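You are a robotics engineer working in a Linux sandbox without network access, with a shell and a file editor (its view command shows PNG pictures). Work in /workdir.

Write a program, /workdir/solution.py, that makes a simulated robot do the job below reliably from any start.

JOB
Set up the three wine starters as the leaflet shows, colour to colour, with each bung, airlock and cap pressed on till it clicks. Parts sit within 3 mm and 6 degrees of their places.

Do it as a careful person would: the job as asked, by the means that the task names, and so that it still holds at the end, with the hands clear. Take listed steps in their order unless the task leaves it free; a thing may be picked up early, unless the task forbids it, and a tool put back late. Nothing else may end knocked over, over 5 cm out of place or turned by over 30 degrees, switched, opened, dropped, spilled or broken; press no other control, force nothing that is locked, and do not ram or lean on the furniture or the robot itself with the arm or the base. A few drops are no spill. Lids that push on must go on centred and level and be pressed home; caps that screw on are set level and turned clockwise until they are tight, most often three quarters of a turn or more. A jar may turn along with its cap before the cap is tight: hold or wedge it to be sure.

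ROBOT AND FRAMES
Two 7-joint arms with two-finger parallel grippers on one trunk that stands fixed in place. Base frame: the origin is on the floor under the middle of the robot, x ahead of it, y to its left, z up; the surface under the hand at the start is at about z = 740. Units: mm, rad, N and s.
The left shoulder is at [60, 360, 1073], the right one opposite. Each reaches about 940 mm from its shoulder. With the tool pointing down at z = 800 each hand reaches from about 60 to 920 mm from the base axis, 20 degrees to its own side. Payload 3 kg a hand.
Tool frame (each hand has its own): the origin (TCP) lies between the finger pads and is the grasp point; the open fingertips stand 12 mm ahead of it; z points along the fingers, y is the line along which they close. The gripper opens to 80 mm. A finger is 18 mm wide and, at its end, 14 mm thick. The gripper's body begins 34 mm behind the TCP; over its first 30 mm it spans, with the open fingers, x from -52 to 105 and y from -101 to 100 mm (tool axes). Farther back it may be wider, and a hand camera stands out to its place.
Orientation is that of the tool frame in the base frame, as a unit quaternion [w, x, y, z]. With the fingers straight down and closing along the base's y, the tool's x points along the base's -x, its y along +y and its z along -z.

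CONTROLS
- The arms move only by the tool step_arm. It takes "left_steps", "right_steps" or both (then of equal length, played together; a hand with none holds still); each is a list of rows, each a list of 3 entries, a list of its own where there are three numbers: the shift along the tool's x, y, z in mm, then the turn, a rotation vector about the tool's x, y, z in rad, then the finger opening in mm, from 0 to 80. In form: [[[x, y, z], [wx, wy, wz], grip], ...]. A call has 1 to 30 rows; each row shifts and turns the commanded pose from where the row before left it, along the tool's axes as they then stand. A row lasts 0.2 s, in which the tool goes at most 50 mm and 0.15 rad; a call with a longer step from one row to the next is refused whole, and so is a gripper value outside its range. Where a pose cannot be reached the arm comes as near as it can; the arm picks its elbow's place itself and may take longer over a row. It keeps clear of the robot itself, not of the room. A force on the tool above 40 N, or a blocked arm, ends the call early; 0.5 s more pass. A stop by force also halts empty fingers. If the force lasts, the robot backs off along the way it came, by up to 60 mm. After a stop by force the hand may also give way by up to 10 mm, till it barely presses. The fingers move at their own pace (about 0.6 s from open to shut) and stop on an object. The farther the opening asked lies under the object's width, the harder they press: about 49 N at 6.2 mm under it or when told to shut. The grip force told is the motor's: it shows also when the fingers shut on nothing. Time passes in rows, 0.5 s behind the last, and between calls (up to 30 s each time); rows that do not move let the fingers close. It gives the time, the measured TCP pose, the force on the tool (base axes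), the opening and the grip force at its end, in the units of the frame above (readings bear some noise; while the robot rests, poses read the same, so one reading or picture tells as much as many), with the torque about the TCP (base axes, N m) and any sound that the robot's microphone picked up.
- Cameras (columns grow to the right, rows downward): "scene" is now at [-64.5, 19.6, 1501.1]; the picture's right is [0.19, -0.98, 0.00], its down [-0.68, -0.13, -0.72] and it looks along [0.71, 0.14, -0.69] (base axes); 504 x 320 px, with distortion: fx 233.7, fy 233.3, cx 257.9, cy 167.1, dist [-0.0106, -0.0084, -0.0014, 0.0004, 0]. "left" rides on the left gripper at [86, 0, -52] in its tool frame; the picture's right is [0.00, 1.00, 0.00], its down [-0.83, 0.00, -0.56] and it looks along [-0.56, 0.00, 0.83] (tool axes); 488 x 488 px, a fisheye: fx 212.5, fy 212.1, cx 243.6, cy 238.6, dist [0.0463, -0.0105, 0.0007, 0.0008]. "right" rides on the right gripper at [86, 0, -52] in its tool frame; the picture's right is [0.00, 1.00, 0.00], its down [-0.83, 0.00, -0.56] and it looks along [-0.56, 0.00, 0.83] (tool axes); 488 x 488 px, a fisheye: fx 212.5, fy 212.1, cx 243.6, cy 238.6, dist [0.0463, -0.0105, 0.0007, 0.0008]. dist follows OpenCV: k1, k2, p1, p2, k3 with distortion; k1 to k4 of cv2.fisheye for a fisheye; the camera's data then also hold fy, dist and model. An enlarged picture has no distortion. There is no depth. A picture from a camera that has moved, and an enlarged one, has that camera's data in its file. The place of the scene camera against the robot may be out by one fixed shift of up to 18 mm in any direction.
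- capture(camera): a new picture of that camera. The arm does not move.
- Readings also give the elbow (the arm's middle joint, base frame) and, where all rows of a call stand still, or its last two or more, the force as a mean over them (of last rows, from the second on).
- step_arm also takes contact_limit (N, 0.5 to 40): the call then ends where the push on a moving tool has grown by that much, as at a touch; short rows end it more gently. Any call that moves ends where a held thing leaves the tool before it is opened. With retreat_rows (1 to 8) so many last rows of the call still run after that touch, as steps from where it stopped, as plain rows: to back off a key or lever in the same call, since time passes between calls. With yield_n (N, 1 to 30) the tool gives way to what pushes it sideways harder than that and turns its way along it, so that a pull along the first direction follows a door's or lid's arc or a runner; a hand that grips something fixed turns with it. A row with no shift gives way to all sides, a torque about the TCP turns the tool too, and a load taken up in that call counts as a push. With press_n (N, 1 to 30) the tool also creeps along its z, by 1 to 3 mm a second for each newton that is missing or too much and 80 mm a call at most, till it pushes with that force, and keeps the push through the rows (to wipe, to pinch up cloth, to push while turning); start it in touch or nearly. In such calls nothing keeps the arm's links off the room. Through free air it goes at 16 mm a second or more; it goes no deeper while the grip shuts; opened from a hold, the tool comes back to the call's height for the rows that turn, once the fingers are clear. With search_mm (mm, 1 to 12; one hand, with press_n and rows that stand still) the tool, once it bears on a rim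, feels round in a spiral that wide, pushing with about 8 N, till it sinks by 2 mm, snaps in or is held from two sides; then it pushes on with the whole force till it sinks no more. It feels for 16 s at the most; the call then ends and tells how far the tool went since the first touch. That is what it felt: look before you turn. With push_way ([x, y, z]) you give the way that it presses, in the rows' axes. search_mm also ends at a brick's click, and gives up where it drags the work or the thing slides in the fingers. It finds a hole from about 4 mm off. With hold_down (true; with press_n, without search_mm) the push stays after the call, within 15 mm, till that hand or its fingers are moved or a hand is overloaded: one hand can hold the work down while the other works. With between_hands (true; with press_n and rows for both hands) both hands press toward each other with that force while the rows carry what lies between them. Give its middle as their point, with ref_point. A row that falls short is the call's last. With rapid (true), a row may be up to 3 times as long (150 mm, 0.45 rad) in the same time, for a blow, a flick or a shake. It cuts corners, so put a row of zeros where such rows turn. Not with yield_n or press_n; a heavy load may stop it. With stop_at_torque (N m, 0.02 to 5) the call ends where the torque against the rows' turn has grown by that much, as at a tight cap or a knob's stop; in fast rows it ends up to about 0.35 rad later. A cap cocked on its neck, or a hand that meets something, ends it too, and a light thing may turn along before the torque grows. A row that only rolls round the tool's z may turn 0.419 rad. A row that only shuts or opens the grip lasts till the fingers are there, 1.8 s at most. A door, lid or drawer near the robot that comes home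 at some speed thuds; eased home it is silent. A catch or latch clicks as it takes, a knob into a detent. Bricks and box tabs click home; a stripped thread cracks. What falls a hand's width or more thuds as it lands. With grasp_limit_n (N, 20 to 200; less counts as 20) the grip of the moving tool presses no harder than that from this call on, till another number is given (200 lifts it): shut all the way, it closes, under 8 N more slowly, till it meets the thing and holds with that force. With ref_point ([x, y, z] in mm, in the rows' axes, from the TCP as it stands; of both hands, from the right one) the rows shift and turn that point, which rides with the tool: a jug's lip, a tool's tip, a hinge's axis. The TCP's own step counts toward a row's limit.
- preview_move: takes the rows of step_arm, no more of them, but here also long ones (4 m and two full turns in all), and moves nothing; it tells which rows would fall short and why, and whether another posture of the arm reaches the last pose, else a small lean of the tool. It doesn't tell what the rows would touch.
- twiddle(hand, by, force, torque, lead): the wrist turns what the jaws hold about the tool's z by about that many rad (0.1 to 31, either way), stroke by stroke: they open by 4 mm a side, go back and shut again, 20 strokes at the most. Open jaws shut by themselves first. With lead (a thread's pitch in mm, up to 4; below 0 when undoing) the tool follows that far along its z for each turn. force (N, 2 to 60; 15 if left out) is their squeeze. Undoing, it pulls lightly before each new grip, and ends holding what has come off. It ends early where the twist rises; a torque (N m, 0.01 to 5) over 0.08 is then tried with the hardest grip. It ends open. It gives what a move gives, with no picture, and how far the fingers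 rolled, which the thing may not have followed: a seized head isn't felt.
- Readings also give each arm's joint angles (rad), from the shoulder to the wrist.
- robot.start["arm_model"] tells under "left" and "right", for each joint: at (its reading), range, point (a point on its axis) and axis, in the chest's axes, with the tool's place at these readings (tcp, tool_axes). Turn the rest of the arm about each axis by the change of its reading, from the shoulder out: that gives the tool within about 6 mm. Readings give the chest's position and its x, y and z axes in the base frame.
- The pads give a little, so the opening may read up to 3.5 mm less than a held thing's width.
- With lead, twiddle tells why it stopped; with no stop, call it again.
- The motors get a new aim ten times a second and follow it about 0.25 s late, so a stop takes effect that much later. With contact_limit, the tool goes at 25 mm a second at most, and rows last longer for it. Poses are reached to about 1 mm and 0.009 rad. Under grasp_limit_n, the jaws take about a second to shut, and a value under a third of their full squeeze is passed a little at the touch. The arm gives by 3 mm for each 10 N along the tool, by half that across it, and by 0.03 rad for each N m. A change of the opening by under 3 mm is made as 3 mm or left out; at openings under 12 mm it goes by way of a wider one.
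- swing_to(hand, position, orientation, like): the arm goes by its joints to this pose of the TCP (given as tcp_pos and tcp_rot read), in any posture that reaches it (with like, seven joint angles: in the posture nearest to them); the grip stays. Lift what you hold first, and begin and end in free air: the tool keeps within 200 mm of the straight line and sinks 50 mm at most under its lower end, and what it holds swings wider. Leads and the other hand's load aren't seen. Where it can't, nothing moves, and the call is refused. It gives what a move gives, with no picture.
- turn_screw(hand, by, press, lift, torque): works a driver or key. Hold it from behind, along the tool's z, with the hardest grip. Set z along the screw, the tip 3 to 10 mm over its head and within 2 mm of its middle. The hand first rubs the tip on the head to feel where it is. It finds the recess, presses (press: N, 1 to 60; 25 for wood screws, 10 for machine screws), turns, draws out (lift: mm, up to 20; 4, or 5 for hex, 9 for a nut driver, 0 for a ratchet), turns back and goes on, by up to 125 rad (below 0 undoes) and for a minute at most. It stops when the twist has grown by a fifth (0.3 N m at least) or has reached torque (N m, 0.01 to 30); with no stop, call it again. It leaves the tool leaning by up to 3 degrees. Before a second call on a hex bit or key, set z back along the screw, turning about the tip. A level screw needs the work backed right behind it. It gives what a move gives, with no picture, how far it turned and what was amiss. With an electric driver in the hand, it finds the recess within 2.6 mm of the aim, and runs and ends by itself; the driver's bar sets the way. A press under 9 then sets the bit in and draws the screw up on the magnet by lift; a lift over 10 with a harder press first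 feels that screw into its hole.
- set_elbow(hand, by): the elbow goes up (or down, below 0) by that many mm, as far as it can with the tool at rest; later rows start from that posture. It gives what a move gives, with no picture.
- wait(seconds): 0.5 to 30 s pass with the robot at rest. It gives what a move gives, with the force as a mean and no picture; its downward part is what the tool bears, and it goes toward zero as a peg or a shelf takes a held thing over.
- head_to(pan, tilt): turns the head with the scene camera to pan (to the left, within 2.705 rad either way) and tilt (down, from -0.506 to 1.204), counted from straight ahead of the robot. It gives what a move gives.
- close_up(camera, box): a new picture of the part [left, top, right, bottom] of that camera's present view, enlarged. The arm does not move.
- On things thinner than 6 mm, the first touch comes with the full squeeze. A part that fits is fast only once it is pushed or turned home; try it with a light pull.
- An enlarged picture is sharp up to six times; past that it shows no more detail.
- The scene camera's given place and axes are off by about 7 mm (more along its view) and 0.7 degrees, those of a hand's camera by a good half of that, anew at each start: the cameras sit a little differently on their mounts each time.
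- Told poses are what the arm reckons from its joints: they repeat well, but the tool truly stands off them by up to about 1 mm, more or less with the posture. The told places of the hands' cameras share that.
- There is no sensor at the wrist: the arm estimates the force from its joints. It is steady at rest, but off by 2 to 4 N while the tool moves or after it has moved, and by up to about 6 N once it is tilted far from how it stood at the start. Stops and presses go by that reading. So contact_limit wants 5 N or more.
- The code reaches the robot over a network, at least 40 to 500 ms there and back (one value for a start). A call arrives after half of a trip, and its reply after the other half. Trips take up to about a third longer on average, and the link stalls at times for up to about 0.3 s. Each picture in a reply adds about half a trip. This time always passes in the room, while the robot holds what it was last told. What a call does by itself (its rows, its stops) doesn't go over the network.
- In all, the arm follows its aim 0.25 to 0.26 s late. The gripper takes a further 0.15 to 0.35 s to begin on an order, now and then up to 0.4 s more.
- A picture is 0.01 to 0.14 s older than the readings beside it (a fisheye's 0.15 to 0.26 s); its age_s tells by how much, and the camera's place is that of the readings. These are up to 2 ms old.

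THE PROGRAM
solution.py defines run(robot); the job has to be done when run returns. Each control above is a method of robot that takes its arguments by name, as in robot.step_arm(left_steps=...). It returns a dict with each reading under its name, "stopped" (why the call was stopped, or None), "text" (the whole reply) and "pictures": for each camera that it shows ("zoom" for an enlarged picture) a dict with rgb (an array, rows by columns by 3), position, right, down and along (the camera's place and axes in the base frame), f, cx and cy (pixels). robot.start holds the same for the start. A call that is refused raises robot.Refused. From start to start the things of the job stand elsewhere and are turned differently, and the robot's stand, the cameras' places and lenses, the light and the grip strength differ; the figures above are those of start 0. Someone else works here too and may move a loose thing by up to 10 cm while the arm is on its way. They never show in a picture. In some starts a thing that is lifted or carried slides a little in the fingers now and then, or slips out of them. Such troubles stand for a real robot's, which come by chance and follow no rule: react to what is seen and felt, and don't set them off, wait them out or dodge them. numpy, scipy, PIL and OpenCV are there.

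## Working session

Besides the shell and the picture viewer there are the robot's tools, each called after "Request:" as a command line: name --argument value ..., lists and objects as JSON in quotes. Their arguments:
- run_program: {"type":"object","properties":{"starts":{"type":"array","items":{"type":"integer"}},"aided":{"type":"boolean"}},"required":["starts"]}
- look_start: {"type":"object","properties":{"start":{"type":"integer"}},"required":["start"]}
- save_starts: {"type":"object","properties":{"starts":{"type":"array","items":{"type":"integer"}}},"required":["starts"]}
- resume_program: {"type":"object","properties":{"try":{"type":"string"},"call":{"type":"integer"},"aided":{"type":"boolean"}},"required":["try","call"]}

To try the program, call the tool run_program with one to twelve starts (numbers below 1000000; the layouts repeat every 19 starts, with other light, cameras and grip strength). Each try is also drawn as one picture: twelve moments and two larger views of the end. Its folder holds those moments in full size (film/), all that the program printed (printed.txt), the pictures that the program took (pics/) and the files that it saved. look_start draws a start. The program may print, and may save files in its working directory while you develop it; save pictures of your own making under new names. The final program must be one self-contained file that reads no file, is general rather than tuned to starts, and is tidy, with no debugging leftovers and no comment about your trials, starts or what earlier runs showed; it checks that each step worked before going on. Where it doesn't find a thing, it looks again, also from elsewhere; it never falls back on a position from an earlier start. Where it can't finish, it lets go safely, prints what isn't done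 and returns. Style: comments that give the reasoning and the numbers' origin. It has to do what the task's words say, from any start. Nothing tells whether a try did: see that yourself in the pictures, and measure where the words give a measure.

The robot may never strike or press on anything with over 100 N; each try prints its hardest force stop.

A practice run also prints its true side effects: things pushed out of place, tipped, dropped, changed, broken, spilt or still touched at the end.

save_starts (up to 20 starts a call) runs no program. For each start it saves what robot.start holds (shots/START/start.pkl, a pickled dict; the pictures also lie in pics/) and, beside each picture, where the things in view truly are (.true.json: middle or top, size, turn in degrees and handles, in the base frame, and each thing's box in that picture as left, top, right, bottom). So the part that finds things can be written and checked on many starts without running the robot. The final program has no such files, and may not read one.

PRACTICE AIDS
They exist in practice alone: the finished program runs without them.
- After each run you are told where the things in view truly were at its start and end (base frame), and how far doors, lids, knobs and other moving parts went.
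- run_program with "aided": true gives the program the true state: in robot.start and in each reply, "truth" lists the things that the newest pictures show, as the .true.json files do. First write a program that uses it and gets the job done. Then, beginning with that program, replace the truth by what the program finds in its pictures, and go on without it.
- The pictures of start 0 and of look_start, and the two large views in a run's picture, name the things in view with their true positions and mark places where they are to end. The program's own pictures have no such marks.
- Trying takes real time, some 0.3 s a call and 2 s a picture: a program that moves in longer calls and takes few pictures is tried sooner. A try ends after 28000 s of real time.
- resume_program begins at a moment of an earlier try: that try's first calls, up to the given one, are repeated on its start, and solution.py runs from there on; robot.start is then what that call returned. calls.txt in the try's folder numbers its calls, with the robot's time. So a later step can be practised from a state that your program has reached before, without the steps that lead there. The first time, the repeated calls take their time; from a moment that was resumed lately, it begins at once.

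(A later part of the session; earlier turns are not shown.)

Request:
run_program --starts '[4,6,7,9,10,11,12,13,14,15,17,18]' --aided true

```text
start 4: the program crashed; ended at 27 s after 16 calls; force stops 0; side effects: none; picture: runs/021_start4/film.png
truly, at the start (base frame, mm): bottle warming block middle [523.0, 246.0, 770.0], turned 89.0 degrees; damson starter bottle middle [690.0, 176.0, 800.0], turned -28.0 degrees; elderflower starter bottle middle [571.0, 642.0, 800.0], turned 127.0 degrees; bilberry starter bottle middle [498.0, 514.0, 800.0], turned -66.0 degrees; dial thermometer middle [683.0, 50.0, 758.0], turned -61.0 degrees; red bung middle [476.0, -162.0, 779.0], turned -95.0 degrees; red airlock middle [536.0, -115.0, 799.0], turned -95.0 degrees; red airlock cap middle [711.0, 584.0, 748.0], turned 43.0 degrees; yellow bung middle [485.0, -59.0, 779.0], turned -95.0 degrees; yellow airlock middle [532.0, -167.0, 799.0], turned -95.0 degrees; yellow airlock cap middle [637.0, 429.0, 748.0], turned 39.0 degrees; blue bung middle [481.0, -110.0, 779.0], turned -95.0 degrees; blue airlock middle [541.0, -63.0, 799.0], turned -95.0 degrees; blue airlock cap middle [370.0, 497.0, 748.0], turned -160.0 degrees; draining block middle [506.0, -139.0, 760.0], turned -95.0 degrees
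truly, at the end (base frame, mm): bottle warming block middle [523.0, 246.0, 770.0], turned 89.0 degrees; damson starter bottle middle [690.0, 176.0, 800.0], turned -28.0 degrees; elderflower starter bottle middle [571.0, 642.0, 800.0], turned 127.0 degrees; bilberry starter bottle middle [498.0, 514.0, 800.0], turned -66.0 degrees; dial thermometer middle [683.0, 50.0, 758.0], turned -61.0 degrees; red bung middle [476.0, -162.0, 779.0], turned -95.0 degrees; red airlock middle [536.0, -115.0, 799.0], turned -95.0 degrees; red airlock cap middle [711.0, 584.0, 748.0], turned 43.0 degrees; yellow bung middle [485.0, -59.0, 779.0], turned -95.0 degrees; yellow airlock middle [532.0, -167.0, 799.0], turned -95.0 degrees; yellow airlock cap middle [637.0, 429.0, 748.0], turned 39.0 degrees; blue bung middle [481.0, -110.0, 779.0], turned -95.0 degrees; blue airlock middle [541.0, -63.0, 799.0], turned -95.0 degrees; blue airlock cap middle [370.0, 497.0, 748.0], turned -160.0 degrees; leaflet middle [912.0, 171.0, 873.0], turned -88.0 degrees; draining block middle [506.0, -139.0, 760.0], turned -95.0 degrees
Traceback (most recent call last):
  File "solution.py", line 1798, in run
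    try: _run(_P)
         ~~~~^^^^
  File "solution.py", line 1670, in run
    job.do()
    ~~~~~~^^
  File "solution.py", line 1648, in do
    self.survey()
    ~~~~~~~~~~~^^
  File "solution.py", line 1727, in g
    try: r=f(self,*a,**k)
           ~^^^^^^^^^^^^^
  File "solution.py", line 1727, in g
    try: r=f(self,*a,**k)
           ~^^^^^^^^^^^^^
  File "solution.py", line 1403, in survey
    views[arm] += self.calibrate(arm, block)
                  ~~~~~~~~~~~~~~^^^^^^^^^^^^
  File "solution.py", line 1383, in calibrate
    share, _, arm.mount = fit_block(block, views, [], calibrate=True)
                          ~~~~~~~~~^^^^^^^^^^^^^^^^^^^^^^^^^^^^^^^^^^
  File "solution.py", line 1778, in fit_block
    old=block.p.copy(); r=_fb(block,*a,**k); _log('    fit_block',round(r[0],2),r[1],'moved',(block.p-old).round(1)); return r
                                             ~~~~^^^^^^^^^^^^^^^^^^^^^^^^^^^^^^^^^^^^^^^^^^^^^^^^^^^^^^^^^^^^^^^^^^^
  File "solution.py", line 1706, in _log
    print(f'{_P.n:4d} {_P.t:6.1f}',*a,file=_P.f,flush=True)
    ~~~~~^^^^^^^^^^^^^^^^^^^^^^^^^^^^^^^^^^^^^^^^^^^^^^^^^^
TypeError: <lambda>() got an unexpected keyword argument 'file'

During handling of the above exception, another exception occurred:

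Traceback (most recent call last):
  File "solution.py", line 1800, in run
    _log(_tb.format_exc()); print(_tb.format_exc()[-700:])
    ~~~~^^^^^^^^^^^^^^^^^^
  File "solution.py", line 1706, in _log
    print(f'{_P.n:4d} {_P.t:6.1f}',*a,file=_P.f,flush=True)
    ~~~~~^^^^^^^^^^^^^^^^^^^^^^^^^^^^^^^^^^^^^^^^^^^^^^^^^^
TypeError: <lambda>() got an unexpected keyword argument 'file'

start 6: the program crashed; ended at 32 s after 16 calls; force stops 0; side effects: none; picture: runs/021_start6/film.png
truly, at the start (base frame, mm): bottle warming block middle [595.0, 72.0, 770.0], turned -8.0 degrees; damson starter bottle middle [482.0, 475.0, 800.0], turned 178.0 degrees; elderflower starter bottle middle [463.0, 332.0, 800.0], turned -7.0 degrees; bilberry starter bottle middle [786.0, 304.0, 800.0], turned 157.0 degrees; dial thermometer middle [785.0, -247.0, 758.0], turned 65.0 degrees; red bung middle [656.0, -173.0, 779.0], turned -70.0 degrees; red airlock middle [691.0, -105.0, 799.0], turned -70.0 degrees; red airlock cap middle [455.0, 222.0, 748.0], turned -11.0 degrees; yellow bung middle [621.0, -75.0, 779.0], turned -70.0 degrees; yellow airlock middle [708.0, -154.0, 799.0], turned -70.0 degrees; yellow airlock cap middle [601.0, 507.0, 748.0], turned 175.0 degrees; blue bung middle [638.0, -124.0, 779.0], turned -70.0 degrees; blue airlock middle [674.0, -56.0, 799.0], turned -70.0 degrees; blue airlock cap middle [565.0, 221.0, 748.0], turned 179.0 degrees; draining block middle [673.0, -139.0, 760.0], turned -70.0 degrees
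truly, at the end (base frame, mm): bottle warming block middle [595.0, 72.0, 770.0], turned -8.0 degrees; damson starter bottle middle [482.0, 475.0, 800.0], turned 178.0 degrees; elderflower starter bottle middle [463.0, 332.0, 800.0], turned -7.0 degrees; bilberry starter bottle middle [786.0, 304.0, 800.0], turned 157.0 degrees; dial thermometer middle [785.0, -247.0, 758.0], turned 65.0 degrees; red bung middle [656.0, -173.0, 779.0], turned -70.0 degrees; red airlock middle [691.0, -105.0, 799.0], turned -70.0 degrees; red airlock cap middle [455.0, 222.0, 748.0], turned -11.0 degrees; yellow bung middle [621.0, -75.0, 779.0], turned -70.0 degrees; yellow airlock middle [708.0, -154.0, 799.0], turned -70.0 degrees; yellow airlock cap middle [601.0, 507.0, 748.0], turned 175.0 degrees; blue bung middle [638.0, -124.0, 779.0], turned -70.0 degrees; blue airlock middle [674.0, -56.0, 799.0], turned -70.0 degrees; blue airlock cap middle [565.0, 221.0, 748.0], turned 179.0 degrees; draining block middle [673.0, -139.0, 760.0], turned -70.0 degrees; leaflet middle [947.0, 139.0, 873.0], turned -88.0 degrees
Traceback (most recent call last):
  File "solution.py", line 1798, in run
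    try: _run(_P)
         ~~~~^^^^
  File "solution.py", line 1670, in run
    job.do()
    ~~~~~~^^
  File "solution.py", line 1648, in do
    self.survey()
    ~~~~~~~~~~~^^
  File "solution.py", line 1727, in g
    try: r=f(self,*a,**k)
           ~^^^^^^^^^^^^^
  File "solution.py", line 1727, in g
    try: r=f(self,*a,**k)
           ~^^^^^^^^^^^^^
  File "solution.py", line 1403, in survey
    views[arm] += self.calibrate(arm, block)
                  ~~~~~~~~~~~~~~^^^^^^^^^^^^
  File "solution.py", line 1383, in calibrate
    share, _, arm.mount = fit_block(block, views, [], calibrate=True)
                          ~~~~~~~~~^^^^^^^^^^^^^^^^^^^^^^^^^^^^^^^^^^
  File "solution.py", line 1778, in fit_block
    old=block.p.copy(); r=_fb(block,*a,**k); _log('    fit_block',round(r[0],2),r[1],'moved',(block.p-old).round(1)); return r
                                             ~~~~^^^^^^^^^^^^^^^^^^^^^^^^^^^^^^^^^^^^^^^^^^^^^^^^^^^^^^^^^^^^^^^^^^^
  File "solution.py", line 1706, in _log
    print(f'{_P.n:4d} {_P.t:6.1f}',*a,file=_P.f,flush=True)
    ~~~~~^^^^^^^^^^^^^^^^^^^^^^^^^^^^^^^^^^^^^^^^^^^^^^^^^^
TypeError: <lambda>() got an unexpected keyword argument 'file'

During handling of the above exception, another exception occurred:

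Traceback (most recent call last):
  File "solution.py", line 1800, in run
    _log(_tb.format_exc()); print(_tb.format_exc()[-700:])
    ~~~~^^^^^^^^^^^^^^^^^^
  File "solution.py", line 1706, in _log
    print(f'{_P.n:4d} {_P.t:6.1f}',*a,file=_P.f,flush=True)
    ~~~~~^^^^^^^^^^^^^^^^^^^^^^^^^^^^^^^^^^^^^^^^^^^^^^^^^^
TypeError: <lambda>() got an unexpected keyword argument 'file'

start 7: the program crashed; ended at 32 s after 16 calls; force stops 0; side effects: none; picture: runs/021_start7/film.png
truly, at the start (base frame, mm): bottle warming block middle [586.0, 56.0, 770.0], turned -177.0 degrees; damson starter bottle middle [629.0, 315.0, 800.0], turned -168.0 degrees; elderflower starter bottle middle [694.0, 505.0, 800.0], turned -98.0 degrees; bilberry starter bottle middle [485.0, 220.0, 800.0], turned -105.0 degrees; dial thermometer middle [662.0, -111.0, 758.0], turned 146.0 degrees; red bung middle [430.0, -185.0, 779.0], turned -118.0 degrees; red airlock middle [504.0, -165.0, 799.0], turned -118.0 degrees; red airlock cap middle [370.0, 295.0, 748.0], turned -114.0 degrees; yellow bung middle [478.0, -93.0, 779.0], turned -118.0 degrees; yellow airlock middle [480.0, -211.0, 799.0], turned -118.0 degrees; yellow airlock cap middle [561.0, 229.0, 748.0], turned -141.0 degrees; blue bung middle [454.0, -139.0, 779.0], turned -118.0 degrees; blue airlock middle [528.0, -119.0, 799.0], turned -118.0 degrees; blue airlock cap middle [441.0, 468.0, 748.0], turned 45.0 degrees; draining block middle [467.0, -175.0, 760.0], turned -118.0 degrees; leaflet middle [864.0, 227.0, 873.0], turned -86.0 degrees
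truly, at the end (base frame, mm): bottle warming block middle [586.0, 56.0, 770.0], turned -177.0 degrees; damson starter bottle middle [629.0, 315.0, 800.0], turned -168.0 degrees; elderflower starter bottle middle [694.0, 505.0, 800.0], turned -98.0 degrees; bilberry starter bottle middle [485.0, 220.0, 800.0], turned -105.0 degrees; dial thermometer middle [662.0, -111.0, 758.0], turned 146.0 degrees; red bung middle [430.0, -185.0, 779.0], turned -118.0 degrees; red airlock middle [504.0, -165.0, 799.0], turned -118.0 degrees; red airlock cap middle [370.0, 295.0, 748.0], turned -114.0 degrees; yellow bung middle [478.0, -93.0, 779.0], turned -118.0 degrees; yellow airlock middle [480.0, -211.0, 799.0], turned -118.0 degrees; yellow airlock cap middle [561.0, 229.0, 748.0], turned -141.0 degrees; blue bung middle [454.0, -139.0, 779.0], turned -118.0 degrees; blue airlock middle [528.0, -119.0, 799.0], turned -118.0 degrees; blue airlock cap middle [441.0, 468.0, 748.0], turned 45.0 degrees; leaflet middle [864.0, 227.0, 873.0], turned -86.0 degrees; draining block middle [467.0, -175.0, 760.0], turned -118.0 degrees
Traceback (most recent call last):
  File "solution.py", line 1798, in run
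    try: _run(_P)
         ~~~~^^^^
  File "solution.py", line 1670, in run
    job.do()
    ~~~~~~^^
  File "solution.py", line 1648, in do
    self.survey()
    ~~~~~~~~~~~^^
  File "solution.py", line 1727, in g
    try: r=f(self,*a,**k)
           ~^^^^^^^^^^^^^
  File "solution.py", line 1727, in g
    try: r=f(self,*a,**k)
           ~^^^^^^^^^^^^^
  File "solution.py", line 1403, in survey
    views[arm] += self.calibrate(arm, block)
                  ~~~~~~~~~~~~~~^^^^^^^^^^^^
  File "solution.py", line 1383, in calibrate
    share, _, arm.mount = fit_block(block, views, [], calibrate=True)
                          ~~~~~~~~~^^^^^^^^^^^^^^^^^^^^^^^^^^^^^^^^^^
  File "solution.py", line 1778, in fit_block
    old=block.p.copy(); r=_fb(block,*a,**k); _log('    fit_block',round(r[0],2),r[1],'moved',(block.p-old).round(1)); return r
                                             ~~~~^^^^^^^^^^^^^^^^^^^^^^^^^^^^^^^^^^^^^^^^^^^^^^^^^^^^^^^^^^^^^^^^^^^
  File "solution.py", line 1706, in _log
    print(f'{_P.n:4d} {_P.t:6.1f}',*a,file=_P.f,flush=True)
    ~~~~~^^^^^^^^^^^^^^^^^^^^^^^^^^^^^^^^^^^^^^^^^^^^^^^^^^
TypeError: <lambda>() got an unexpected keyword argument 'file'

During handling of the above exception, another exception occurred:

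Traceback (most recent call last):
  File "solution.py", line 1800, in run
    _log(_tb.format_exc()); print(_tb.format_exc()[-700:])
    ~~~~^^^^^^^^^^^^^^^^^^
  File "solution.py", line 1706, in _log
    print(f'{_P.n:4d} {_P.t:6.1f}',*a,file=_P.f,flush=True)
    ~~~~~^^^^^^^^^^^^^^^^^^^^^^^^^^^^^^^^^^^^^^^^^^^^^^^^^^
TypeError: <lambda>() got an unexpected keyword argument 'file'

start 9: the program crashed; ended at 32 s after 16 calls; force stops 0; side effects: none; picture: runs/021_start9/film.png
truly, at the start (base frame, mm): bottle warming block middle [569.0, 35.0, 770.0], turned -149.0 degrees; damson starter bottle middle [714.0, 374.0, 800.0], turned 99.0 degrees; elderflower starter bottle middle [405.0, 330.0, 800.0], turned -104.0 degrees; bilberry starter bottle middle [710.0, 245.0, 800.0], turned -81.0 degrees; dial thermometer middle [544.0, -150.0, 758.0], turned 30.0 degrees; red bung middle [623.0, -358.0, 779.0], turned -81.0 degrees; red airlock middle [670.0, -298.0, 799.0], turned -81.0 degrees; red airlock cap middle [574.0, 300.0, 748.0], turned -99.0 degrees; yellow bung middle [607.0, -255.0, 779.0], turned -81.0 degrees; yellow airlock middle [678.0, -349.0, 799.0], turned -81.0 degrees; yellow airlock cap middle [431.0, 220.0, 748.0], turned -137.0 degrees; blue bung middle [615.0, -306.0, 779.0], turned -81.0 degrees; blue airlock middle [662.0, -246.0, 799.0], turned -81.0 degrees; blue airlock cap middle [543.0, 543.0, 748.0], turned -61.0 degrees; draining block middle [647.0, -328.0, 760.0], turned -81.0 degrees; leaflet middle [896.0, -25.0, 873.0], turned -83.0 degrees
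truly, at the end (base frame, mm): bottle warming block middle [569.0, 35.0, 770.0], turned -149.0 degrees; damson starter bottle middle [714.0, 374.0, 800.0], turned 99.0 degrees; elderflower starter bottle middle [405.0, 330.0, 800.0], turned -104.0 degrees; bilberry starter bottle middle [710.0, 245.0, 800.0], turned -81.0 degrees; dial thermometer middle [544.0, -150.0, 758.0], turned 30.0 degrees; red bung middle [623.0, -358.0, 779.0], turned -81.0 degrees; red airlock middle [670.0, -298.0, 799.0], turned -81.0 degrees; red airlock cap middle [574.0, 300.0, 748.0], turned -99.0 degrees; yellow bung middle [607.0, -255.0, 779.0], turned -81.0 degrees; yellow airlock middle [678.0, -349.0, 799.0], turned -81.0 degrees; yellow airlock cap middle [431.0, 220.0, 748.0], turned -137.0 degrees; blue bung middle [615.0, -306.0, 779.0], turned -81.0 degrees; blue airlock middle [662.0, -246.0, 799.0], turned -81.0 degrees; blue airlock cap middle [543.0, 543.0, 748.0], turned -61.0 degrees; leaflet middle [896.0, -25.0, 873.0], turned -83.0 degrees; draining block middle [647.0, -328.0, 760.0], turned -81.0 degrees
Traceback (most recent call last):
  File "solution.py", line 1798, in run
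    try: _run(_P)
         ~~~~^^^^
  File "solution.py", line 1670, in run
    job.do()
    ~~~~~~^^
  File "solution.py", line 1648, in do
    self.survey()
    ~~~~~~~~~~~^^
  File "solution.py", line 1727, in g
    try: r=f(self,*a,**k)
           ~^^^^^^^^^^^^^
  File "solution.py", line 1727, in g
    try: r=f(self,*a,**k)
           ~^^^^^^^^^^^^^
  File "solution.py", line 1403, in survey
    views[arm] += self.calibrate(arm, block)
                  ~~~~~~~~~~~~~~^^^^^^^^^^^^
  File "solution.py", line 1383, in calibrate
    share, _, arm.mount = fit_block(block, views, [], calibrate=True)
                          ~~~~~~~~~^^^^^^^^^^^^^^^^^^^^^^^^^^^^^^^^^^
  File "solution.py", line 1778, in fit_block
    old=block.p.copy(); r=_fb(block,*a,**k); _log('    fit_block',round(r[0],2),r[1],'moved',(block.p-old).round(1)); return r
                                             ~~~~^^^^^^^^^^^^^^^^^^^^^^^^^^^^^^^^^^^^^^^^^^^^^^^^^^^^^^^^^^^^^^^^^^^
  File "solution.py", line 1706, in _log
    print(f'{_P.n:4d} {_P.t:6.1f}',*a,file=_P.f,flush=True)
    ~~~~~^^^^^^^^^^^^^^^^^^^^^^^^^^^^^^^^^^^^^^^^^^^^^^^^^^
TypeError: <lambda>() got an unexpected keyword argument 'file'

During handling of the above exception, another exception occurred:

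Traceback (most recent call last):
  File "solution.py", line 1800, in run
    _log(_tb.format_exc()); print(_tb.format_exc()[-700:])
    ~~~~^^^^^^^^^^^^^^^^^^
  File "solution.py", line 1706, in _log
    print(f'{_P.n:4d} {_P.t:6.1f}',*a,file=_P.f,flush=True)
    ~~~~~^^^^^^^^^^^^^^^^^^^^^^^^^^^^^^^^^^^^^^^^^^^^^^^^^^
TypeError: <lambda>() got an unexpected keyword argument 'file'

start 10: the program crashed; ended at 31 s after 16 calls; force stops 0; side effects: none; picture: runs/021_start10/film.png
truly, at the start (base frame, mm): bottle warming block middle [557.0, -6.0, 770.0], turned -97.0 degrees; damson starter bottle middle [585.0, 330.0, 800.0], turned 58.0 degrees; elderflower starter bottle middle [311.0, 296.0, 800.0], turned 97.0 degrees; bilberry starter bottle middle [414.0, 59.0, 800.0], turned -87.0 degrees; dial thermometer middle [679.0, -156.0, 758.0], turned 107.0 degrees; red bung middle [582.0, -335.0, 779.0], turned -121.0 degrees; red airlock middle [656.0, -319.0, 799.0], turned -121.0 degrees; red airlock cap middle [599.0, 238.0, 748.0], turned 72.0 degrees; yellow bung middle [635.0, -246.0, 779.0], turned -121.0 degrees; yellow airlock middle [630.0, -364.0, 799.0], turned -121.0 degrees; yellow airlock cap middle [694.0, 146.0, 748.0], turned 101.0 degrees; blue bung middle [608.0, -290.0, 779.0], turned -121.0 degrees; blue airlock middle [683.0, -275.0, 799.0], turned -121.0 degrees; blue airlock cap middle [711.0, 210.0, 748.0], turned -125.0 degrees; draining block middle [619.0, -327.0, 760.0], turned -121.0 degrees
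truly, at the end (base frame, mm): bottle warming block middle [557.0, -6.0, 770.0], turned -97.0 degrees; damson starter bottle middle [585.0, 330.0, 800.0], turned 58.0 degrees; elderflower starter bottle middle [311.0, 296.0, 800.0], turned 97.0 degrees; bilberry starter bottle middle [414.0, 59.0, 800.0], turned -87.0 degrees; dial thermometer middle [679.0, -156.0, 758.0], turned 107.0 degrees; red bung middle [582.0, -335.0, 779.0], turned -121.0 degrees; red airlock middle [656.0, -319.0, 799.0], turned -121.0 degrees; red airlock cap middle [599.0, 238.0, 748.0], turned 72.0 degrees; yellow bung middle [635.0, -246.0, 779.0], turned -121.0 degrees; yellow airlock middle [630.0, -364.0, 799.0], turned -121.0 degrees; yellow airlock cap middle [694.0, 146.0, 748.0], turned 101.0 degrees; blue bung middle [608.0, -290.0, 779.0], turned -121.0 degrees; blue airlock middle [683.0, -275.0, 799.0], turned -121.0 degrees; blue airlock cap middle [711.0, 210.0, 748.0], turned -125.0 degrees; leaflet middle [906.0, -39.0, 873.0], turned -83.0 degrees; draining block middle [619.0, -327.0, 760.0], turned -121.0 degrees
Traceback (most recent call last):
  File "solution.py", line 1798, in run
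    try: _run(_P)
         ~~~~^^^^
  File "solution.py", line 1670, in run
    job.do()
    ~~~~~~^^
  File "solution.py", line 1648, in do
    self.survey()
    ~~~~~~~~~~~^^
  File "solution.py", line 1727, in g
    try: r=f(self,*a,**k)
           ~^^^^^^^^^^^^^
  File "solution.py", line 1727, in g
    try: r=f(self,*a,**k)
           ~^^^^^^^^^^^^^
  File "solution.py", line 1403, in survey
    views[arm] += self.calibrate(arm, block)
                  ~~~~~~~~~~~~~~^^^^^^^^^^^^
  File "solution.py", line 1383, in calibrate
    share, _, arm.mount = fit_block(block, views, [], calibrate=True)
                          ~~~~~~~~~^^^^^^^^^^^^^^^^^^^^^^^^^^^^^^^^^^
  File "solution.py", line 1778, in fit_block
    old=block.p.copy(); r=_fb(block,*a,**k); _log('    fit_block',round(r[0],2),r[1],'moved',(block.p-old).round(1)); return r
                                             ~~~~^^^^^^^^^^^^^^^^^^^^^^^^^^^^^^^^^^^^^^^^^^^^^^^^^^^^^^^^^^^^^^^^^^^
  File "solution.py", line 1706, in _log
    print(f'{_P.n:4d} {_P.t:6.1f}',*a,file=_P.f,flush=True)
    ~~~~~^^^^^^^^^^^^^^^^^^^^^^^^^^^^^^^^^^^^^^^^^^^^^^^^^^
TypeError: <lambda>() got an unexpected keyword argument 'file'

During handling of the above exception, another exception occurred:

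Traceback (most recent call last):
  File "solution.py", line 1800, in run
    _log(_tb.format_exc()); print(_tb.format_exc()[-700:])
    ~~~~^^^^^^^^^^^^^^^^^^
  File "solution.py", line 1706, in _log
    print(f'{_P.n:4d} {_P.t:6.1f}',*a,file=_P.f,flush=True)
    ~~~~~^^^^^^^^^^^^^^^^^^^^^^^^^^^^^^^^^^^^^^^^^^^^^^^^^^
TypeError: <lambda>() got an unexpected keyword argument 'file'

start 11: the program crashed; ended at 29 s after 16 calls; force stops 0; side effects: none; picture: runs/021_start11/film.png
truly, at the start (base frame, mm): bottle warming block middle [673.0, 46.0, 770.0], turned 149.0 degrees; damson starter bottle middle [602.0, 345.0, 800.0], turned -68.0 degrees; elderflower starter bottle middle [786.0, 488.0, 800.0], turned -38.0 degrees; bilberry starter bottle middle [524.0, 225.0, 800.0], turned -175.0 degrees; dial thermometer middle [704.0, -337.0, 751.0], turned -91.0 degrees; red bung middle [539.0, -262.0, 779.0], turned -77.0 degrees; red airlock middle [582.0, -198.0, 799.0], turned -77.0 degrees; red airlock cap middle [735.0, 230.0, 748.0], turned -42.0 degrees; yellow bung middle [516.0, -160.0, 779.0], turned -77.0 degrees; yellow airlock middle [594.0, -249.0, 799.0], turned -77.0 degrees; yellow airlock cap middle [653.0, 493.0, 748.0], turned -95.0 degrees; blue bung middle [527.0, -211.0, 779.0], turned -77.0 degrees; blue airlock middle [570.0, -148.0, 799.0], turned -77.0 degrees; blue airlock cap middle [594.0, 247.0, 748.0], turned -116.0 degrees; draining block middle [561.0, -230.0, 760.0], turned -77.0 degrees
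truly, at the end (base frame, mm): bottle warming block middle [673.0, 46.0, 770.0], turned 149.0 degrees; damson starter bottle middle [602.0, 345.0, 800.0], turned -68.0 degrees; elderflower starter bottle middle [786.0, 488.0, 800.0], turned -38.0 degrees; bilberry starter bottle middle [524.0, 225.0, 800.0], turned -175.0 degrees; dial thermometer middle [704.0, -337.0, 751.0], turned -91.0 degrees; red bung middle [539.0, -262.0, 779.0], turned -77.0 degrees; red airlock middle [582.0, -198.0, 799.0], turned -77.0 degrees; red airlock cap middle [735.0, 230.0, 748.0], turned -42.0 degrees; yellow bung middle [516.0, -160.0, 779.0], turned -77.0 degrees; yellow airlock middle [594.0, -249.0, 799.0], turned -77.0 degrees; yellow airlock cap middle [653.0, 493.0, 748.0], turned -95.0 degrees; blue bung middle [527.0, -211.0, 779.0], turned -77.0 degrees; blue airlock middle [570.0, -148.0, 799.0], turned -77.0 degrees; blue airlock cap middle [594.0, 247.0, 748.0], turned -116.0 degrees; draining block middle [561.0, -230.0, 760.0], turned -77.0 degrees
Traceback (most recent call last):
  File "solution.py", line 1798, in run
    try: _run(_P)
         ~~~~^^^^
  File "solution.py", line 1670, in run
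    job.do()
    ~~~~~~^^
  File "solution.py", line 1648, in do
    self.survey()
    ~~~~~~~~~~~^^
  File "solution.py", line 1727, in g
    try: r=f(self,*a,**k)
           ~^^^^^^^^^^^^^
  File "solution.py", line 1727, in g
    try: r=f(self,*a,**k)
           ~^^^^^^^^^^^^^
  File "solution.py", line 1403, in survey
    views[arm] += self.calibrate(arm, block)
                  ~~~~~~~~~~~~~~^^^^^^^^^^^^
  File "solution.py", line 1383, in calibrate
    share, _, arm.mount = fit_block(block, views, [], calibrate=True)
                          ~~~~~~~~~^^^^^^^^^^^^^^^^^^^^^^^^^^^^^^^^^^
  File "solution.py", line 1778, in fit_block
    old=block.p.copy(); r=_fb(block,*a,**k); _log('    fit_block',round(r[0],2),r[1],'moved',(block.p-old).round(1)); return r
                                             ~~~~^^^^^^^^^^^^^^^^^^^^^^^^^^^^^^^^^^^^^^^^^^^^^^^^^^^^^^^^^^^^^^^^^^^
  File "solution.py", line 1706, in _log
    print(f'{_P.n:4d} {_P.t:6.1f}',*a,file=_P.f,flush=True)
    ~~~~~^^^^^^^^^^^^^^^^^^^^^^^^^^^^^^^^^^^^^^^^^^^^^^^^^^
TypeError: <lambda>() got an unexpected keyword argument 'file'

During handling of the above exception, another exception occurred:

Traceback (most recent call last):
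  File "solution.py", line 1800, in run
    _log(_tb.format_exc()); print(_tb.format_exc()[-700:])
    ~~~~^^^^^^^^^^^^^^^^^^
  File "solution.py", line 1706, in _log
    print(f'{_P.n:4d} {_P.t:6.1f}',*a,file=_P.f,flush=True)
    ~~~~~^^^^^^^^^^^^^^^^^^^^^^^^^^^^^^^^^^^^^^^^^^^^^^^^^^
TypeError: <lambda>() got an unexpected keyword argument 'file'

start 12: the program crashed; ended at 27 s after 16 calls; force stops 0; side effects: none; picture: runs/021_start12/film.png
truly, at the start (base frame, mm): bottle warming block middle [494.0, 11.0, 770.0], turned 9.0 degrees; damson starter bottle middle [453.0, 227.0, 800.0], turned 137.0 degrees; elderflower starter bottle middle [565.0, 402.0, 800.0], turned -83.0 degrees; bilberry starter bottle middle [802.0, 345.0, 800.0], turned 135.0 degrees; dial thermometer middle [350.0, -106.0, 751.0], turned -167.0 degrees; red bung middle [593.0, -211.0, 779.0], turned -104.0 degrees; red airlock middle [660.0, -174.0, 799.0], turned -104.0 degrees; red airlock cap middle [709.0, 372.0, 748.0], turned -137.0 degrees; yellow bung middle [619.0, -110.0, 779.0], turned -104.0 degrees; yellow airlock middle [647.0, -225.0, 799.0], turned -104.0 degrees; yellow airlock cap middle [780.0, 100.0, 748.0], turned 114.0 degrees; blue bung middle [606.0, -161.0, 779.0], turned -104.0 degrees; blue airlock middle [673.0, -124.0, 799.0], turned -104.0 degrees; blue airlock cap middle [665.0, 144.0, 748.0], turned 155.0 degrees; draining block middle [626.0, -193.0, 760.0], turned -104.0 degrees
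truly, at the end (base frame, mm): bottle warming block middle [494.0, 11.0, 770.0], turned 9.0 degrees; damson starter bottle middle [453.0, 227.0, 800.0], turned 137.0 degrees; elderflower starter bottle middle [565.0, 402.0, 800.0], turned -83.0 degrees; bilberry starter bottle middle [802.0, 345.0, 800.0], turned 135.0 degrees; dial thermometer middle [350.0, -106.0, 751.0], turned -167.0 degrees; red bung middle [593.0, -211.0, 779.0], turned -104.0 degrees; red airlock middle [660.0, -174.0, 799.0], turned -104.0 degrees; red airlock cap middle [709.0, 372.0, 748.0], turned -137.0 degrees; yellow bung middle [619.0, -110.0, 779.0], turned -104.0 degrees; yellow airlock middle [647.0, -225.0, 799.0], turned -104.0 degrees; yellow airlock cap middle [780.0, 100.0, 748.0], turned 114.0 degrees; blue bung middle [606.0, -161.0, 779.0], turned -104.0 degrees; blue airlock middle [673.0, -124.0, 799.0], turned -104.0 degrees; blue airlock cap middle [665.0, 144.0, 748.0], turned 155.0 degrees; draining block middle [626.0, -193.0, 760.0], turned -104.0 degrees
Traceback (most recent call last):
  File "solution.py", line 1798, in run
    try: _run(_P)
         ~~~~^^^^
  File "solution.py", line 1670, in run
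    job.do()
    ~~~~~~^^
  File "solution.py", line 1648, in do
    self.survey()
    ~~~~~~~~~~~^^
  File "solution.py", line 1727, in g
    try: r=f(self,*a,**k)
           ~^^^^^^^^^^^^^
  File "solution.py", line 1727, in g
    try: r=f(self,*a,**k)
           ~^^^^^^^^^^^^^
  File "solution.py", line 1403, in survey
    views[arm] += self.calibrate(arm, block)
                  ~~~~~~~~~~~~~~^^^^^^^^^^^^
  File "solution.py", line 1383, in calibrate
    share, _, arm.mount = fit_block(block, views, [], calibrate=True)
                          ~~~~~~~~~^^^^^^^^^^^^^^^^^^^^^^^^^^^^^^^^^^
  File "solution.py", line 1778, in fit_block
    old=block.p.copy(); r=_fb(block,*a,**k); _log('    fit_block',round(r[0],2),r[1],'moved',(block.p-old).round(1)); return r
                                             ~~~~^^^^^^^^^^^^^^^^^^^^^^^^^^^^^^^^^^^^^^^^^^^^^^^^^^^^^^^^^^^^^^^^^^^
  File "solution.py", line 1706, in _log
    print(f'{_P.n:4d} {_P.t:6.1f}',*a,file=_P.f,flush=True)
    ~~~~~^^^^^^^^^^^^^^^^^^^^^^^^^^^^^^^^^^^^^^^^^^^^^^^^^^
TypeError: <lambda>() got an unexpected keyword argument 'file'

During handling of the above exception, another exception occurred:

Traceback (most recent call last):
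  File "solution.py", line 1800, in run
    _log(_tb.format_exc()); print(_tb.format_exc()[-700:])
    ~~~~^^^^^^^^^^^^^^^^^^
  File "solution.py", line 1706, in _log
    print(f'{_P.n:4d} {_P.t:6.1f}',*a,file=_P.f,flush=True)
    ~~~~~^^^^^^^^^^^^^^^^^^^^^^^^^^^^^^^^^^^^^^^^^^^^^^^^^^
TypeError: <lambda>() got an unexpected keyword argument 'file'

start 13: the program crashed; ended at 30 s after 16 calls; force stops 0; side effects: none; picture: runs/021_start13/film.png
truly, at the start (base frame, mm): bottle warming block middle [541.0, 47.0, 770.0], turned 171.0 degrees; damson starter bottle middle [628.0, 200.0, 800.0], turned 80.0 degrees; elderflower starter bottle middle [564.0, 416.0, 800.0], turned 158.0 degrees; bilberry starter bottle middle [679.0, 328.0, 800.0], turned 13.0 degrees; dial thermometer middle [573.0, -95.0, 758.0], turned 45.0 degrees; red bung middle [593.0, -305.0, 779.0], turned -70.0 degrees; red airlock middle [627.0, -237.0, 799.0], turned -70.0 degrees; red airlock cap middle [673.0, 426.0, 748.0], turned -24.0 degrees; yellow bung middle [556.0, -208.0, 779.0], turned -70.0 degrees; yellow airlock middle [645.0, -286.0, 799.0], turned -70.0 degrees; yellow airlock cap middle [486.0, 272.0, 748.0], turned -45.0 degrees; blue bung middle [574.0, -256.0, 779.0], turned -70.0 degrees; blue airlock middle [609.0, -188.0, 799.0], turned -70.0 degrees; blue airlock cap middle [412.0, 238.0, 748.0], turned 147.0 degrees; draining block middle [610.0, -271.0, 760.0], turned -70.0 degrees; leaflet middle [861.0, 62.0, 873.0], turned -95.0 degrees
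truly, at the end (base frame, mm): bottle warming block middle [541.0, 47.0, 770.0], turned 171.0 degrees; damson starter bottle middle [628.0, 200.0, 800.0], turned 80.0 degrees; elderflower starter bottle middle [564.0, 416.0, 800.0], turned 158.0 degrees; bilberry starter bottle middle [679.0, 328.0, 800.0], turned 13.0 degrees; dial thermometer middle [573.0, -95.0, 758.0], turned 45.0 degrees; red bung middle [593.0, -305.0, 779.0], turned -70.0 degrees; red airlock middle [627.0, -237.0, 799.0], turned -70.0 degrees; red airlock cap middle [673.0, 426.0, 748.0], turned -24.0 degrees; yellow bung middle [556.0, -208.0, 779.0], turned -70.0 degrees; yellow airlock middle [645.0, -286.0, 799.0], turned -70.0 degrees; yellow airlock cap middle [486.0, 272.0, 748.0], turned -45.0 degrees; blue bung middle [574.0, -256.0, 779.0], turned -70.0 degrees; blue airlock middle [609.0, -188.0, 799.0], turned -70.0 degrees; blue airlock cap middle [412.0, 238.0, 748.0], turned 147.0 degrees; leaflet middle [861.0, 62.0, 873.0], turned -95.0 degrees; draining block middle [610.0, -271.0, 760.0], turned -70.0 degrees
Traceback (most recent call last):
  File "solution.py", line 1798, in run
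    try: _run(_P)
         ~~~~^^^^
  File "solution.py", line 1670, in run
    job.do()
    ~~~~~~^^
  File "solution.py", line 1648, in do
    self.survey()
    ~~~~~~~~~~~^^
  File "solution.py", line 1727, in g
    try: r=f(self,*a,**k)
           ~^^^^^^^^^^^^^
  File "solution.py", line 1727, in g
    try: r=f(self,*a,**k)
           ~^^^^^^^^^^^^^
  File "solution.py", line 1403, in survey
    views[arm] += self.calibrate(arm, block)
                  ~~~~~~~~~~~~~~^^^^^^^^^^^^
  File "solution.py", line 1383, in calibrate
    share, _, arm.mount = fit_block(block, views, [], calibrate=True)
                          ~~~~~~~~~^^^^^^^^^^^^^^^^^^^^^^^^^^^^^^^^^^
  File "solution.py", line 1778, in fit_block
    old=block.p.copy(); r=_fb(block,*a,**k); _log('    fit_block',round(r[0],2),r[1],'moved',(block.p-old).round(1)); return r
                                             ~~~~^^^^^^^^^^^^^^^^^^^^^^^^^^^^^^^^^^^^^^^^^^^^^^^^^^^^^^^^^^^^^^^^^^^
  File "solution.py", line 1706, in _log
    print(f'{_P.n:4d} {_P.t:6.1f}',*a,file=_P.f,flush=True)
    ~~~~~^^^^^^^^^^^^^^^^^^^^^^^^^^^^^^^^^^^^^^^^^^^^^^^^^^
TypeError: <lambda>() got an unexpected keyword argument 'file'

During handling of the above exception, another exception occurred:

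Traceback (most recent call last):
  File "solution.py", line 1800, in run
    _log(_tb.format_exc()); print(_tb.format_exc()[-700:])
    ~~~~^^^^^^^^^^^^^^^^^^
  File "solution.py", line 1706, in _log
    print(f'{_P.n:4d} {_P.t:6.1f}',*a,file=_P.f,flush=True)
    ~~~~~^^^^^^^^^^^^^^^^^^^^^^^^^^^^^^^^^^^^^^^^^^^^^^^^^^
TypeError: <lambda>() got an unexpected keyword argument 'file'

start 14: the program crashed; ended at 26 s after 16 calls; force stops 0; side effects: none; picture: runs/021_start14/film.png
truly, at the start (base frame, mm): bottle warming block middle [530.0, -117.0, 770.0], turned -87.0 degrees; damson starter bottle middle [668.0, 231.0, 800.0], turned -162.0 degrees; elderflower starter bottle middle [528.0, 512.0, 800.0], turned 88.0 degrees; bilberry starter bottle middle [766.0, 185.0, 800.0], turned -147.0 degrees; dial thermometer middle [609.0, -317.0, 758.0], turned -69.0 degrees; red bung middle [693.0, -138.0, 779.0], turned -63.0 degrees; red airlock middle [719.0, -66.0, 799.0], turned -63.0 degrees; red airlock cap middle [847.0, 394.0, 748.0], turned 130.0 degrees; yellow bung middle [646.0, -45.0, 779.0], turned -63.0 degrees; yellow airlock middle [743.0, -112.0, 799.0], turned -63.0 degrees; yellow airlock cap middle [601.0, 357.0, 748.0], turned -128.0 degrees; blue bung middle [669.0, -91.0, 779.0], turned -63.0 degrees; blue airlock middle [696.0, -20.0, 799.0], turned -63.0 degrees; blue airlock cap middle [572.0, 209.0, 748.0], turned -25.0 degrees; draining block middle [706.0, -102.0, 760.0], turned -63.0 degrees
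truly, at the end (base frame, mm): bottle warming block middle [530.0, -117.0, 770.0], turned -87.0 degrees; damson starter bottle middle [668.0, 231.0, 800.0], turned -162.0 degrees; elderflower starter bottle middle [528.0, 512.0, 800.0], turned 88.0 degrees; bilberry starter bottle middle [766.0, 185.0, 800.0], turned -147.0 degrees; dial thermometer middle [609.0, -317.0, 758.0], turned -69.0 degrees; red bung middle [693.0, -138.0, 779.0], turned -63.0 degrees; red airlock middle [719.0, -66.0, 799.0], turned -63.0 degrees; red airlock cap middle [847.0, 394.0, 748.0], turned 130.0 degrees; yellow bung middle [646.0, -45.0, 779.0], turned -63.0 degrees; yellow airlock middle [743.0, -112.0, 799.0], turned -63.0 degrees; yellow airlock cap middle [601.0, 357.0, 748.0], turned -128.0 degrees; blue bung middle [669.0, -91.0, 779.0], turned -63.0 degrees; blue airlock middle [696.0, -20.0, 799.0], turned -63.0 degrees; blue airlock cap middle [572.0, 209.0, 748.0], turned -25.0 degrees; draining block middle [706.0, -102.0, 760.0], turned -63.0 degrees
Traceback (most recent call last):
  File "solution.py", line 1798, in run
    try: _run(_P)
         ~~~~^^^^
  File "solution.py", line 1670, in run
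    job.do()
    ~~~~~~^^
  File "solution.py", line 1648, in do
    self.survey()
    ~~~~~~~~~~~^^
  File "solution.py", line 1727, in g
    try: r=f(self,*a,**k)
           ~^^^^^^^^^^^^^
  File "solution.py", line 1727, in g
    try: r=f(self,*a,**k)
           ~^^^^^^^^^^^^^
  File "solution.py", line 1403, in survey
    views[arm] += self.calibrate(arm, block)
                  ~~~~~~~~~~~~~~^^^^^^^^^^^^
  File "solution.py", line 1383, in calibrate
    share, _, arm.mount = fit_block(block, views, [], calibrate=True)
                          ~~~~~~~~~^^^^^^^^^^^^^^^^^^^^^^^^^^^^^^^^^^
  File "solution.py", line 1778, in fit_block
    old=block.p.copy(); r=_fb(block,*a,**k); _log('    fit_block',round(r[0],2),r[1],'moved',(block.p-old).round(1)); return r
                                             ~~~~^^^^^^^^^^^^^^^^^^^^^^^^^^^^^^^^^^^^^^^^^^^^^^^^^^^^^^^^^^^^^^^^^^^
  File "solution.py", line 1706, in _log
    print(f'{_P.n:4d} {_P.t:6.1f}',*a,file=_P.f,flush=True)
    ~~~~~^^^^^^^^^^^^^^^^^^^^^^^^^^^^^^^^^^^^^^^^^^^^^^^^^^
TypeError: <lambda>() got an unexpected keyword argument 'file'

During handling of the above exception, another exception occurred:

Traceback (most recent call last):
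  File "solution.py", line 1800, in run
    _log(_tb.format_exc()); print(_tb.format_exc()[-700:])
    ~~~~^^^^^^^^^^^^^^^^^^
  File "solution.py", line 1706, in _log
    print(f'{_P.n:4d} {_P.t:6.1f}',*a,file=_P.f,flush=True)
    ~~~~~^^^^^^^^^^^^^^^^^^^^^^^^^^^^^^^^^^^^^^^^^^^^^^^^^^
TypeError: <lambda>() got an unexpected keyword argument 'file'

start 15: the program crashed; ended at 26 s after 16 calls; force stops 0; side effects: none; picture: runs/021_start15/film.png
truly, at the start (base frame, mm): bottle warming block middle [559.0, -23.0, 770.0], turned -91.0 degrees; damson starter bottle middle [675.0, 144.0, 800.0], turned 60.0 degrees; elderflower starter bottle middle [599.0, 418.0, 800.0], turned 94.0 degrees; bilberry starter bottle middle [720.0, 290.0, 800.0], turned 39.0 degrees; dial thermometer middle [758.0, -373.0, 758.0], turned 89.0 degrees; red bung middle [455.0, -358.0, 779.0], turned -92.0 degrees; red airlock middle [512.0, -308.0, 799.0], turned -92.0 degrees; red airlock cap middle [531.0, 225.0, 748.0], turned -115.0 degrees; yellow bung middle [458.0, -254.0, 779.0], turned -92.0 degrees; yellow airlock middle [511.0, -360.0, 799.0], turned -92.0 degrees; yellow airlock cap middle [615.0, 267.0, 748.0], turned -78.0 degrees; blue bung middle [456.0, -306.0, 779.0], turned -92.0 degrees; blue airlock middle [514.0, -256.0, 799.0], turned -92.0 degrees; blue airlock cap middle [444.0, 108.0, 748.0], turned -33.0 degrees; draining block middle [484.0, -333.0, 760.0], turned -92.0 degrees; leaflet middle [885.0, 76.0, 873.0], turned -92.0 degrees
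truly, at the end (base frame, mm): bottle warming block middle [559.0, -23.0, 770.0], turned -91.0 degrees; damson starter bottle middle [675.0, 144.0, 800.0], turned 60.0 degrees; elderflower starter bottle middle [599.0, 418.0, 800.0], turned 94.0 degrees; bilberry starter bottle middle [720.0, 290.0, 800.0], turned 39.0 degrees; dial thermometer middle [758.0, -373.0, 758.0], turned 89.0 degrees; red bung middle [455.0, -358.0, 779.0], turned -92.0 degrees; red airlock middle [512.0, -308.0, 799.0], turned -92.0 degrees; red airlock cap middle [531.0, 225.0, 748.0], turned -115.0 degrees; yellow bung middle [458.0, -254.0, 779.0], turned -92.0 degrees; yellow airlock middle [511.0, -360.0, 799.0], turned -92.0 degrees; yellow airlock cap middle [615.0, 267.0, 748.0], turned -78.0 degrees; blue bung middle [456.0, -306.0, 779.0], turned -92.0 degrees; blue airlock middle [514.0, -256.0, 799.0], turned -92.0 degrees; blue airlock cap middle [444.0, 108.0, 748.0], turned -33.0 degrees; draining block middle [484.0, -333.0, 760.0], turned -92.0 degrees; leaflet middle [885.0, 76.0, 873.0], turned -92.0 degrees
Traceback (most recent call last):
  File "solution.py", line 1798, in run
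    try: _run(_P)
         ~~~~^^^^
  File "solution.py", line 1670, in run
    job.do()
    ~~~~~~^^
  File "solution.py", line 1648, in do
    self.survey()
    ~~~~~~~~~~~^^
  File "solution.py", line 1727, in g
    try: r=f(self,*a,**k)
           ~^^^^^^^^^^^^^
  File "solution.py", line 1727, in g
    try: r=f(self,*a,**k)
           ~^^^^^^^^^^^^^
  File "solution.py", line 1403, in survey
    views[arm] += self.calibrate(arm, block)
                  ~~~~~~~~~~~~~~^^^^^^^^^^^^
  File "solution.py", line 1383, in calibrate
    share, _, arm.mount = fit_block(block, views, [], calibrate=True)
                          ~~~~~~~~~^^^^^^^^^^^^^^^^^^^^^^^^^^^^^^^^^^
  File "solution.py", line 1778, in fit_block
    old=block.p.copy(); r=_fb(block,*a,**k); _log('    fit_block',round(r[0],2),r[1],'moved',(block.p-old).round(1)); return r
                                             ~~~~^^^^^^^^^^^^^^^^^^^^^^^^^^^^^^^^^^^^^^^^^^^^^^^^^^^^^^^^^^^^^^^^^^^
  File "solution.py", line 1706, in _log
    print(f'{_P.n:4d} {_P.t:6.1f}',*a,file=_P.f,flush=True)
    ~~~~~^^^^^^^^^^^^^^^^^^^^^^^^^^^^^^^^^^^^^^^^^^^^^^^^^^
TypeError: <lambda>() got an unexpected keyword argument 'file'

During handling of the above exception, another exception occurred:

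Traceback (most recent call last):
  File "solution.py", line 1800, in run
    _log(_tb.format_exc()); print(_tb.format_exc()[-700:])
    ~~~~^^^^^^^^^^^^^^^^^^
  File "solution.py", line 1706, in _log
    print(f'{_P.n:4d} {_P.t:6.1f}',*a,file=_P.f,flush=True)
    ~~~~~^^^^^^^^^^^^^^^^^^^^^^^^^^^^^^^^^^^^^^^^^^^^^^^^^^
TypeError: <lambda>() got an unexpected keyword argument 'file'

start 17: the program crashed; ended at 30 s after 16 calls; force stops 0; side effects: none; picture: runs/021_start17/film.png
truly, at the start (base frame, mm): bottle warming block middle [425.0, 67.0, 770.0], turned -172.0 degrees; damson starter bottle middle [451.0, 231.0, 800.0], turned 111.0 degrees; elderflower starter bottle middle [722.0, 423.0, 800.0], turned -162.0 degrees; bilberry starter bottle middle [711.0, 167.0, 800.0], turned -91.0 degrees; dial thermometer middle [602.0, 13.0, 758.0], turned 64.0 degrees; red bung middle [581.0, -288.0, 779.0], turned -83.0 degrees; red airlock middle [630.0, -230.0, 799.0], turned -83.0 degrees; red airlock cap middle [607.0, 412.0, 748.0], turned 15.0 degrees; yellow bung middle [569.0, -185.0, 779.0], turned -83.0 degrees; yellow airlock middle [637.0, -281.0, 799.0], turned -83.0 degrees; yellow airlock cap middle [713.0, 66.0, 748.0], turned 177.0 degrees; blue bung middle [575.0, -236.0, 779.0], turned -83.0 degrees; blue airlock middle [624.0, -178.0, 799.0], turned -83.0 degrees; blue airlock cap middle [390.0, 453.0, 748.0], turned 102.0 degrees; draining block middle [606.0, -259.0, 760.0], turned -83.0 degrees; leaflet middle [918.0, 26.0, 873.0], turned -93.0 degrees
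truly, at the end (base frame, mm): bottle warming block middle [425.0, 67.0, 770.0], turned -172.0 degrees; damson starter bottle middle [451.0, 231.0, 800.0], turned 111.0 degrees; elderflower starter bottle middle [722.0, 423.0, 800.0], turned -162.0 degrees; bilberry starter bottle middle [711.0, 167.0, 800.0], turned -91.0 degrees; dial thermometer middle [602.0, 13.0, 758.0], turned 64.0 degrees; red bung middle [581.0, -288.0, 779.0], turned -83.0 degrees; red airlock middle [630.0, -230.0, 799.0], turned -83.0 degrees; red airlock cap middle [607.0, 412.0, 748.0], turned 15.0 degrees; yellow bung middle [569.0, -185.0, 779.0], turned -83.0 degrees; yellow airlock middle [637.0, -281.0, 799.0], turned -83.0 degrees; yellow airlock cap middle [713.0, 66.0, 748.0], turned 177.0 degrees; blue bung middle [575.0, -236.0, 779.0], turned -83.0 degrees; blue airlock middle [624.0, -178.0, 799.0], turned -83.0 degrees; blue airlock cap middle [390.0, 453.0, 748.0], turned 102.0 degrees; draining block middle [606.0, -259.0, 760.0], turned -83.0 degrees
Traceback (most recent call last):
  File "solution.py", line 1798, in run
    try: _run(_P)
         ~~~~^^^^
  File "solution.py", line 1670, in run
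    job.do()
    ~~~~~~^^
  File "solution.py", line 1648, in do
    self.survey()
    ~~~~~~~~~~~^^
  File "solution.py", line 1727, in g
    try: r=f(self,*a,**k)
           ~^^^^^^^^^^^^^
  File "solution.py", line 1727, in g
    try: r=f(self,*a,**k)
           ~^^^^^^^^^^^^^
  File "solution.py", line 1403, in survey
    views[arm] += self.calibrate(arm, block)
                  ~~~~~~~~~~~~~~^^^^^^^^^^^^
  File "solution.py", line 1383, in calibrate
    share, _, arm.mount = fit_block(block, views, [], calibrate=True)
                          ~~~~~~~~~^^^^^^^^^^^^^^^^^^^^^^^^^^^^^^^^^^
  File "solution.py", line 1778, in fit_block
    old=block.p.copy(); r=_fb(block,*a,**k); _log('    fit_block',round(r[0],2),r[1],'moved',(block.p-old).round(1)); return r
                                             ~~~~^^^^^^^^^^^^^^^^^^^^^^^^^^^^^^^^^^^^^^^^^^^^^^^^^^^^^^^^^^^^^^^^^^^
  File "solution.py", line 1706, in _log
    print(f'{_P.n:4d} {_P.t:6.1f}',*a,file=_P.f,flush=True)
    ~~~~~^^^^^^^^^^^^^^^^^^^^^^^^^^^^^^^^^^^^^^^^^^^^^^^^^^
TypeError: <lambda>() got an unexpected keyword argument 'file'

During handling of the above exception, another exception occurred:

Traceback (most recent call last):
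  File "solution.py", line 1800, in run
    _log(_tb.format_exc()); print(_tb.format_exc()[-700:])
    ~~~~^^^^^^^^^^^^^^^^^^
  File "solution.py", line 1706, in _log
    print(f'{_P.n:4d} {_P.t:6.1f}',*a,file=_P.f,flush=True)
    ~~~~~^^^^^^^^^^^^^^^^^^^^^^^^^^^^^^^^^^^^^^^^^^^^^^^^^^
TypeError: <lambda>() got an unexpected keyword argument 'file'

start 18: the program crashed; ended at 32 s after 16 calls; force stops 0; side effects: none; picture: runs/021_start18/film.png
truly, at the start (base frame, mm): bottle warming block middle [567.0, 70.0, 770.0], turned -75.0 degrees; damson starter bottle middle [537.0, 317.0, 800.0], turned 108.0 degrees; elderflower starter bottle middle [442.0, 459.0, 800.0], turned -30.0 degrees; bilberry starter bottle middle [665.0, 412.0, 800.0], turned 54.0 degrees; dial thermometer middle [729.0, -303.0, 758.0], turned -32.0 degrees; red bung middle [430.0, -241.0, 779.0], turned -116.0 degrees; red airlock middle [503.0, -218.0, 799.0], turned -116.0 degrees; red airlock cap middle [334.0, 177.0, 748.0], turned 75.0 degrees; yellow bung middle [476.0, -147.0, 779.0], turned -116.0 degrees; yellow airlock middle [481.0, -265.0, 799.0], turned -116.0 degrees; yellow airlock cap middle [698.0, 59.0, 748.0], turned -91.0 degrees; blue bung middle [453.0, -194.0, 779.0], turned -116.0 degrees; blue airlock middle [526.0, -172.0, 799.0], turned -116.0 degrees; blue airlock cap middle [411.0, 238.0, 748.0], turned -70.0 degrees; leaflet middle [885.0, 101.0, 873.0], turned -98.0 degrees; draining block middle [467.0, -230.0, 760.0], turned -116.0 degrees
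truly, at the end (base frame, mm): bottle warming block middle [567.0, 70.0, 770.0], turned -75.0 degrees; damson starter bottle middle [537.0, 317.0, 800.0], turned 108.0 degrees; elderflower starter bottle middle [442.0, 459.0, 800.0], turned -30.0 degrees; bilberry starter bottle middle [665.0, 412.0, 800.0], turned 54.0 degrees; dial thermometer middle [729.0, -303.0, 758.0], turned -32.0 degrees; red bung middle [430.0, -241.0, 779.0], turned -116.0 degrees; red airlock middle [503.0, -218.0, 799.0], turned -116.0 degrees; red airlock cap middle [334.0, 177.0, 748.0], turned 75.0 degrees; yellow bung middle [476.0, -147.0, 779.0], turned -116.0 degrees; yellow airlock middle [481.0, -265.0, 799.0], turned -116.0 degrees; yellow airlock cap middle [698.0, 59.0, 748.0], turned -91.0 degrees; blue bung middle [453.0, -194.0, 779.0], turned -116.0 degrees; blue airlock middle [526.0, -172.0, 799.0], turned -116.0 degrees; blue airlock cap middle [411.0, 238.0, 748.0], turned -70.0 degrees; leaflet middle [885.0, 101.0, 873.0], turned -98.0 degrees; draining block middle [467.0, -230.0, 760.0], turned -116.0 degrees
Traceback (most recent call last):
  File "solution.py", line 1798, in run
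    try: _run(_P)
         ~~~~^^^^
  File "solution.py", line 1670, in run
    job.do()
    ~~~~~~^^
  File "solution.py", line 1648, in do
    self.survey()
    ~~~~~~~~~~~^^
  File "solution.py", line 1727, in g
    try: r=f(self,*a,**k)
           ~^^^^^^^^^^^^^
  File "solution.py", line 1727, in g
    try: r=f(self,*a,**k)
           ~^^^^^^^^^^^^^
  File "solution.py", line 1403, in survey
    views[arm] += self.calibrate(arm, block)
                  ~~~~~~~~~~~~~~^^^^^^^^^^^^
  File "solution.py", line 1383, in calibrate
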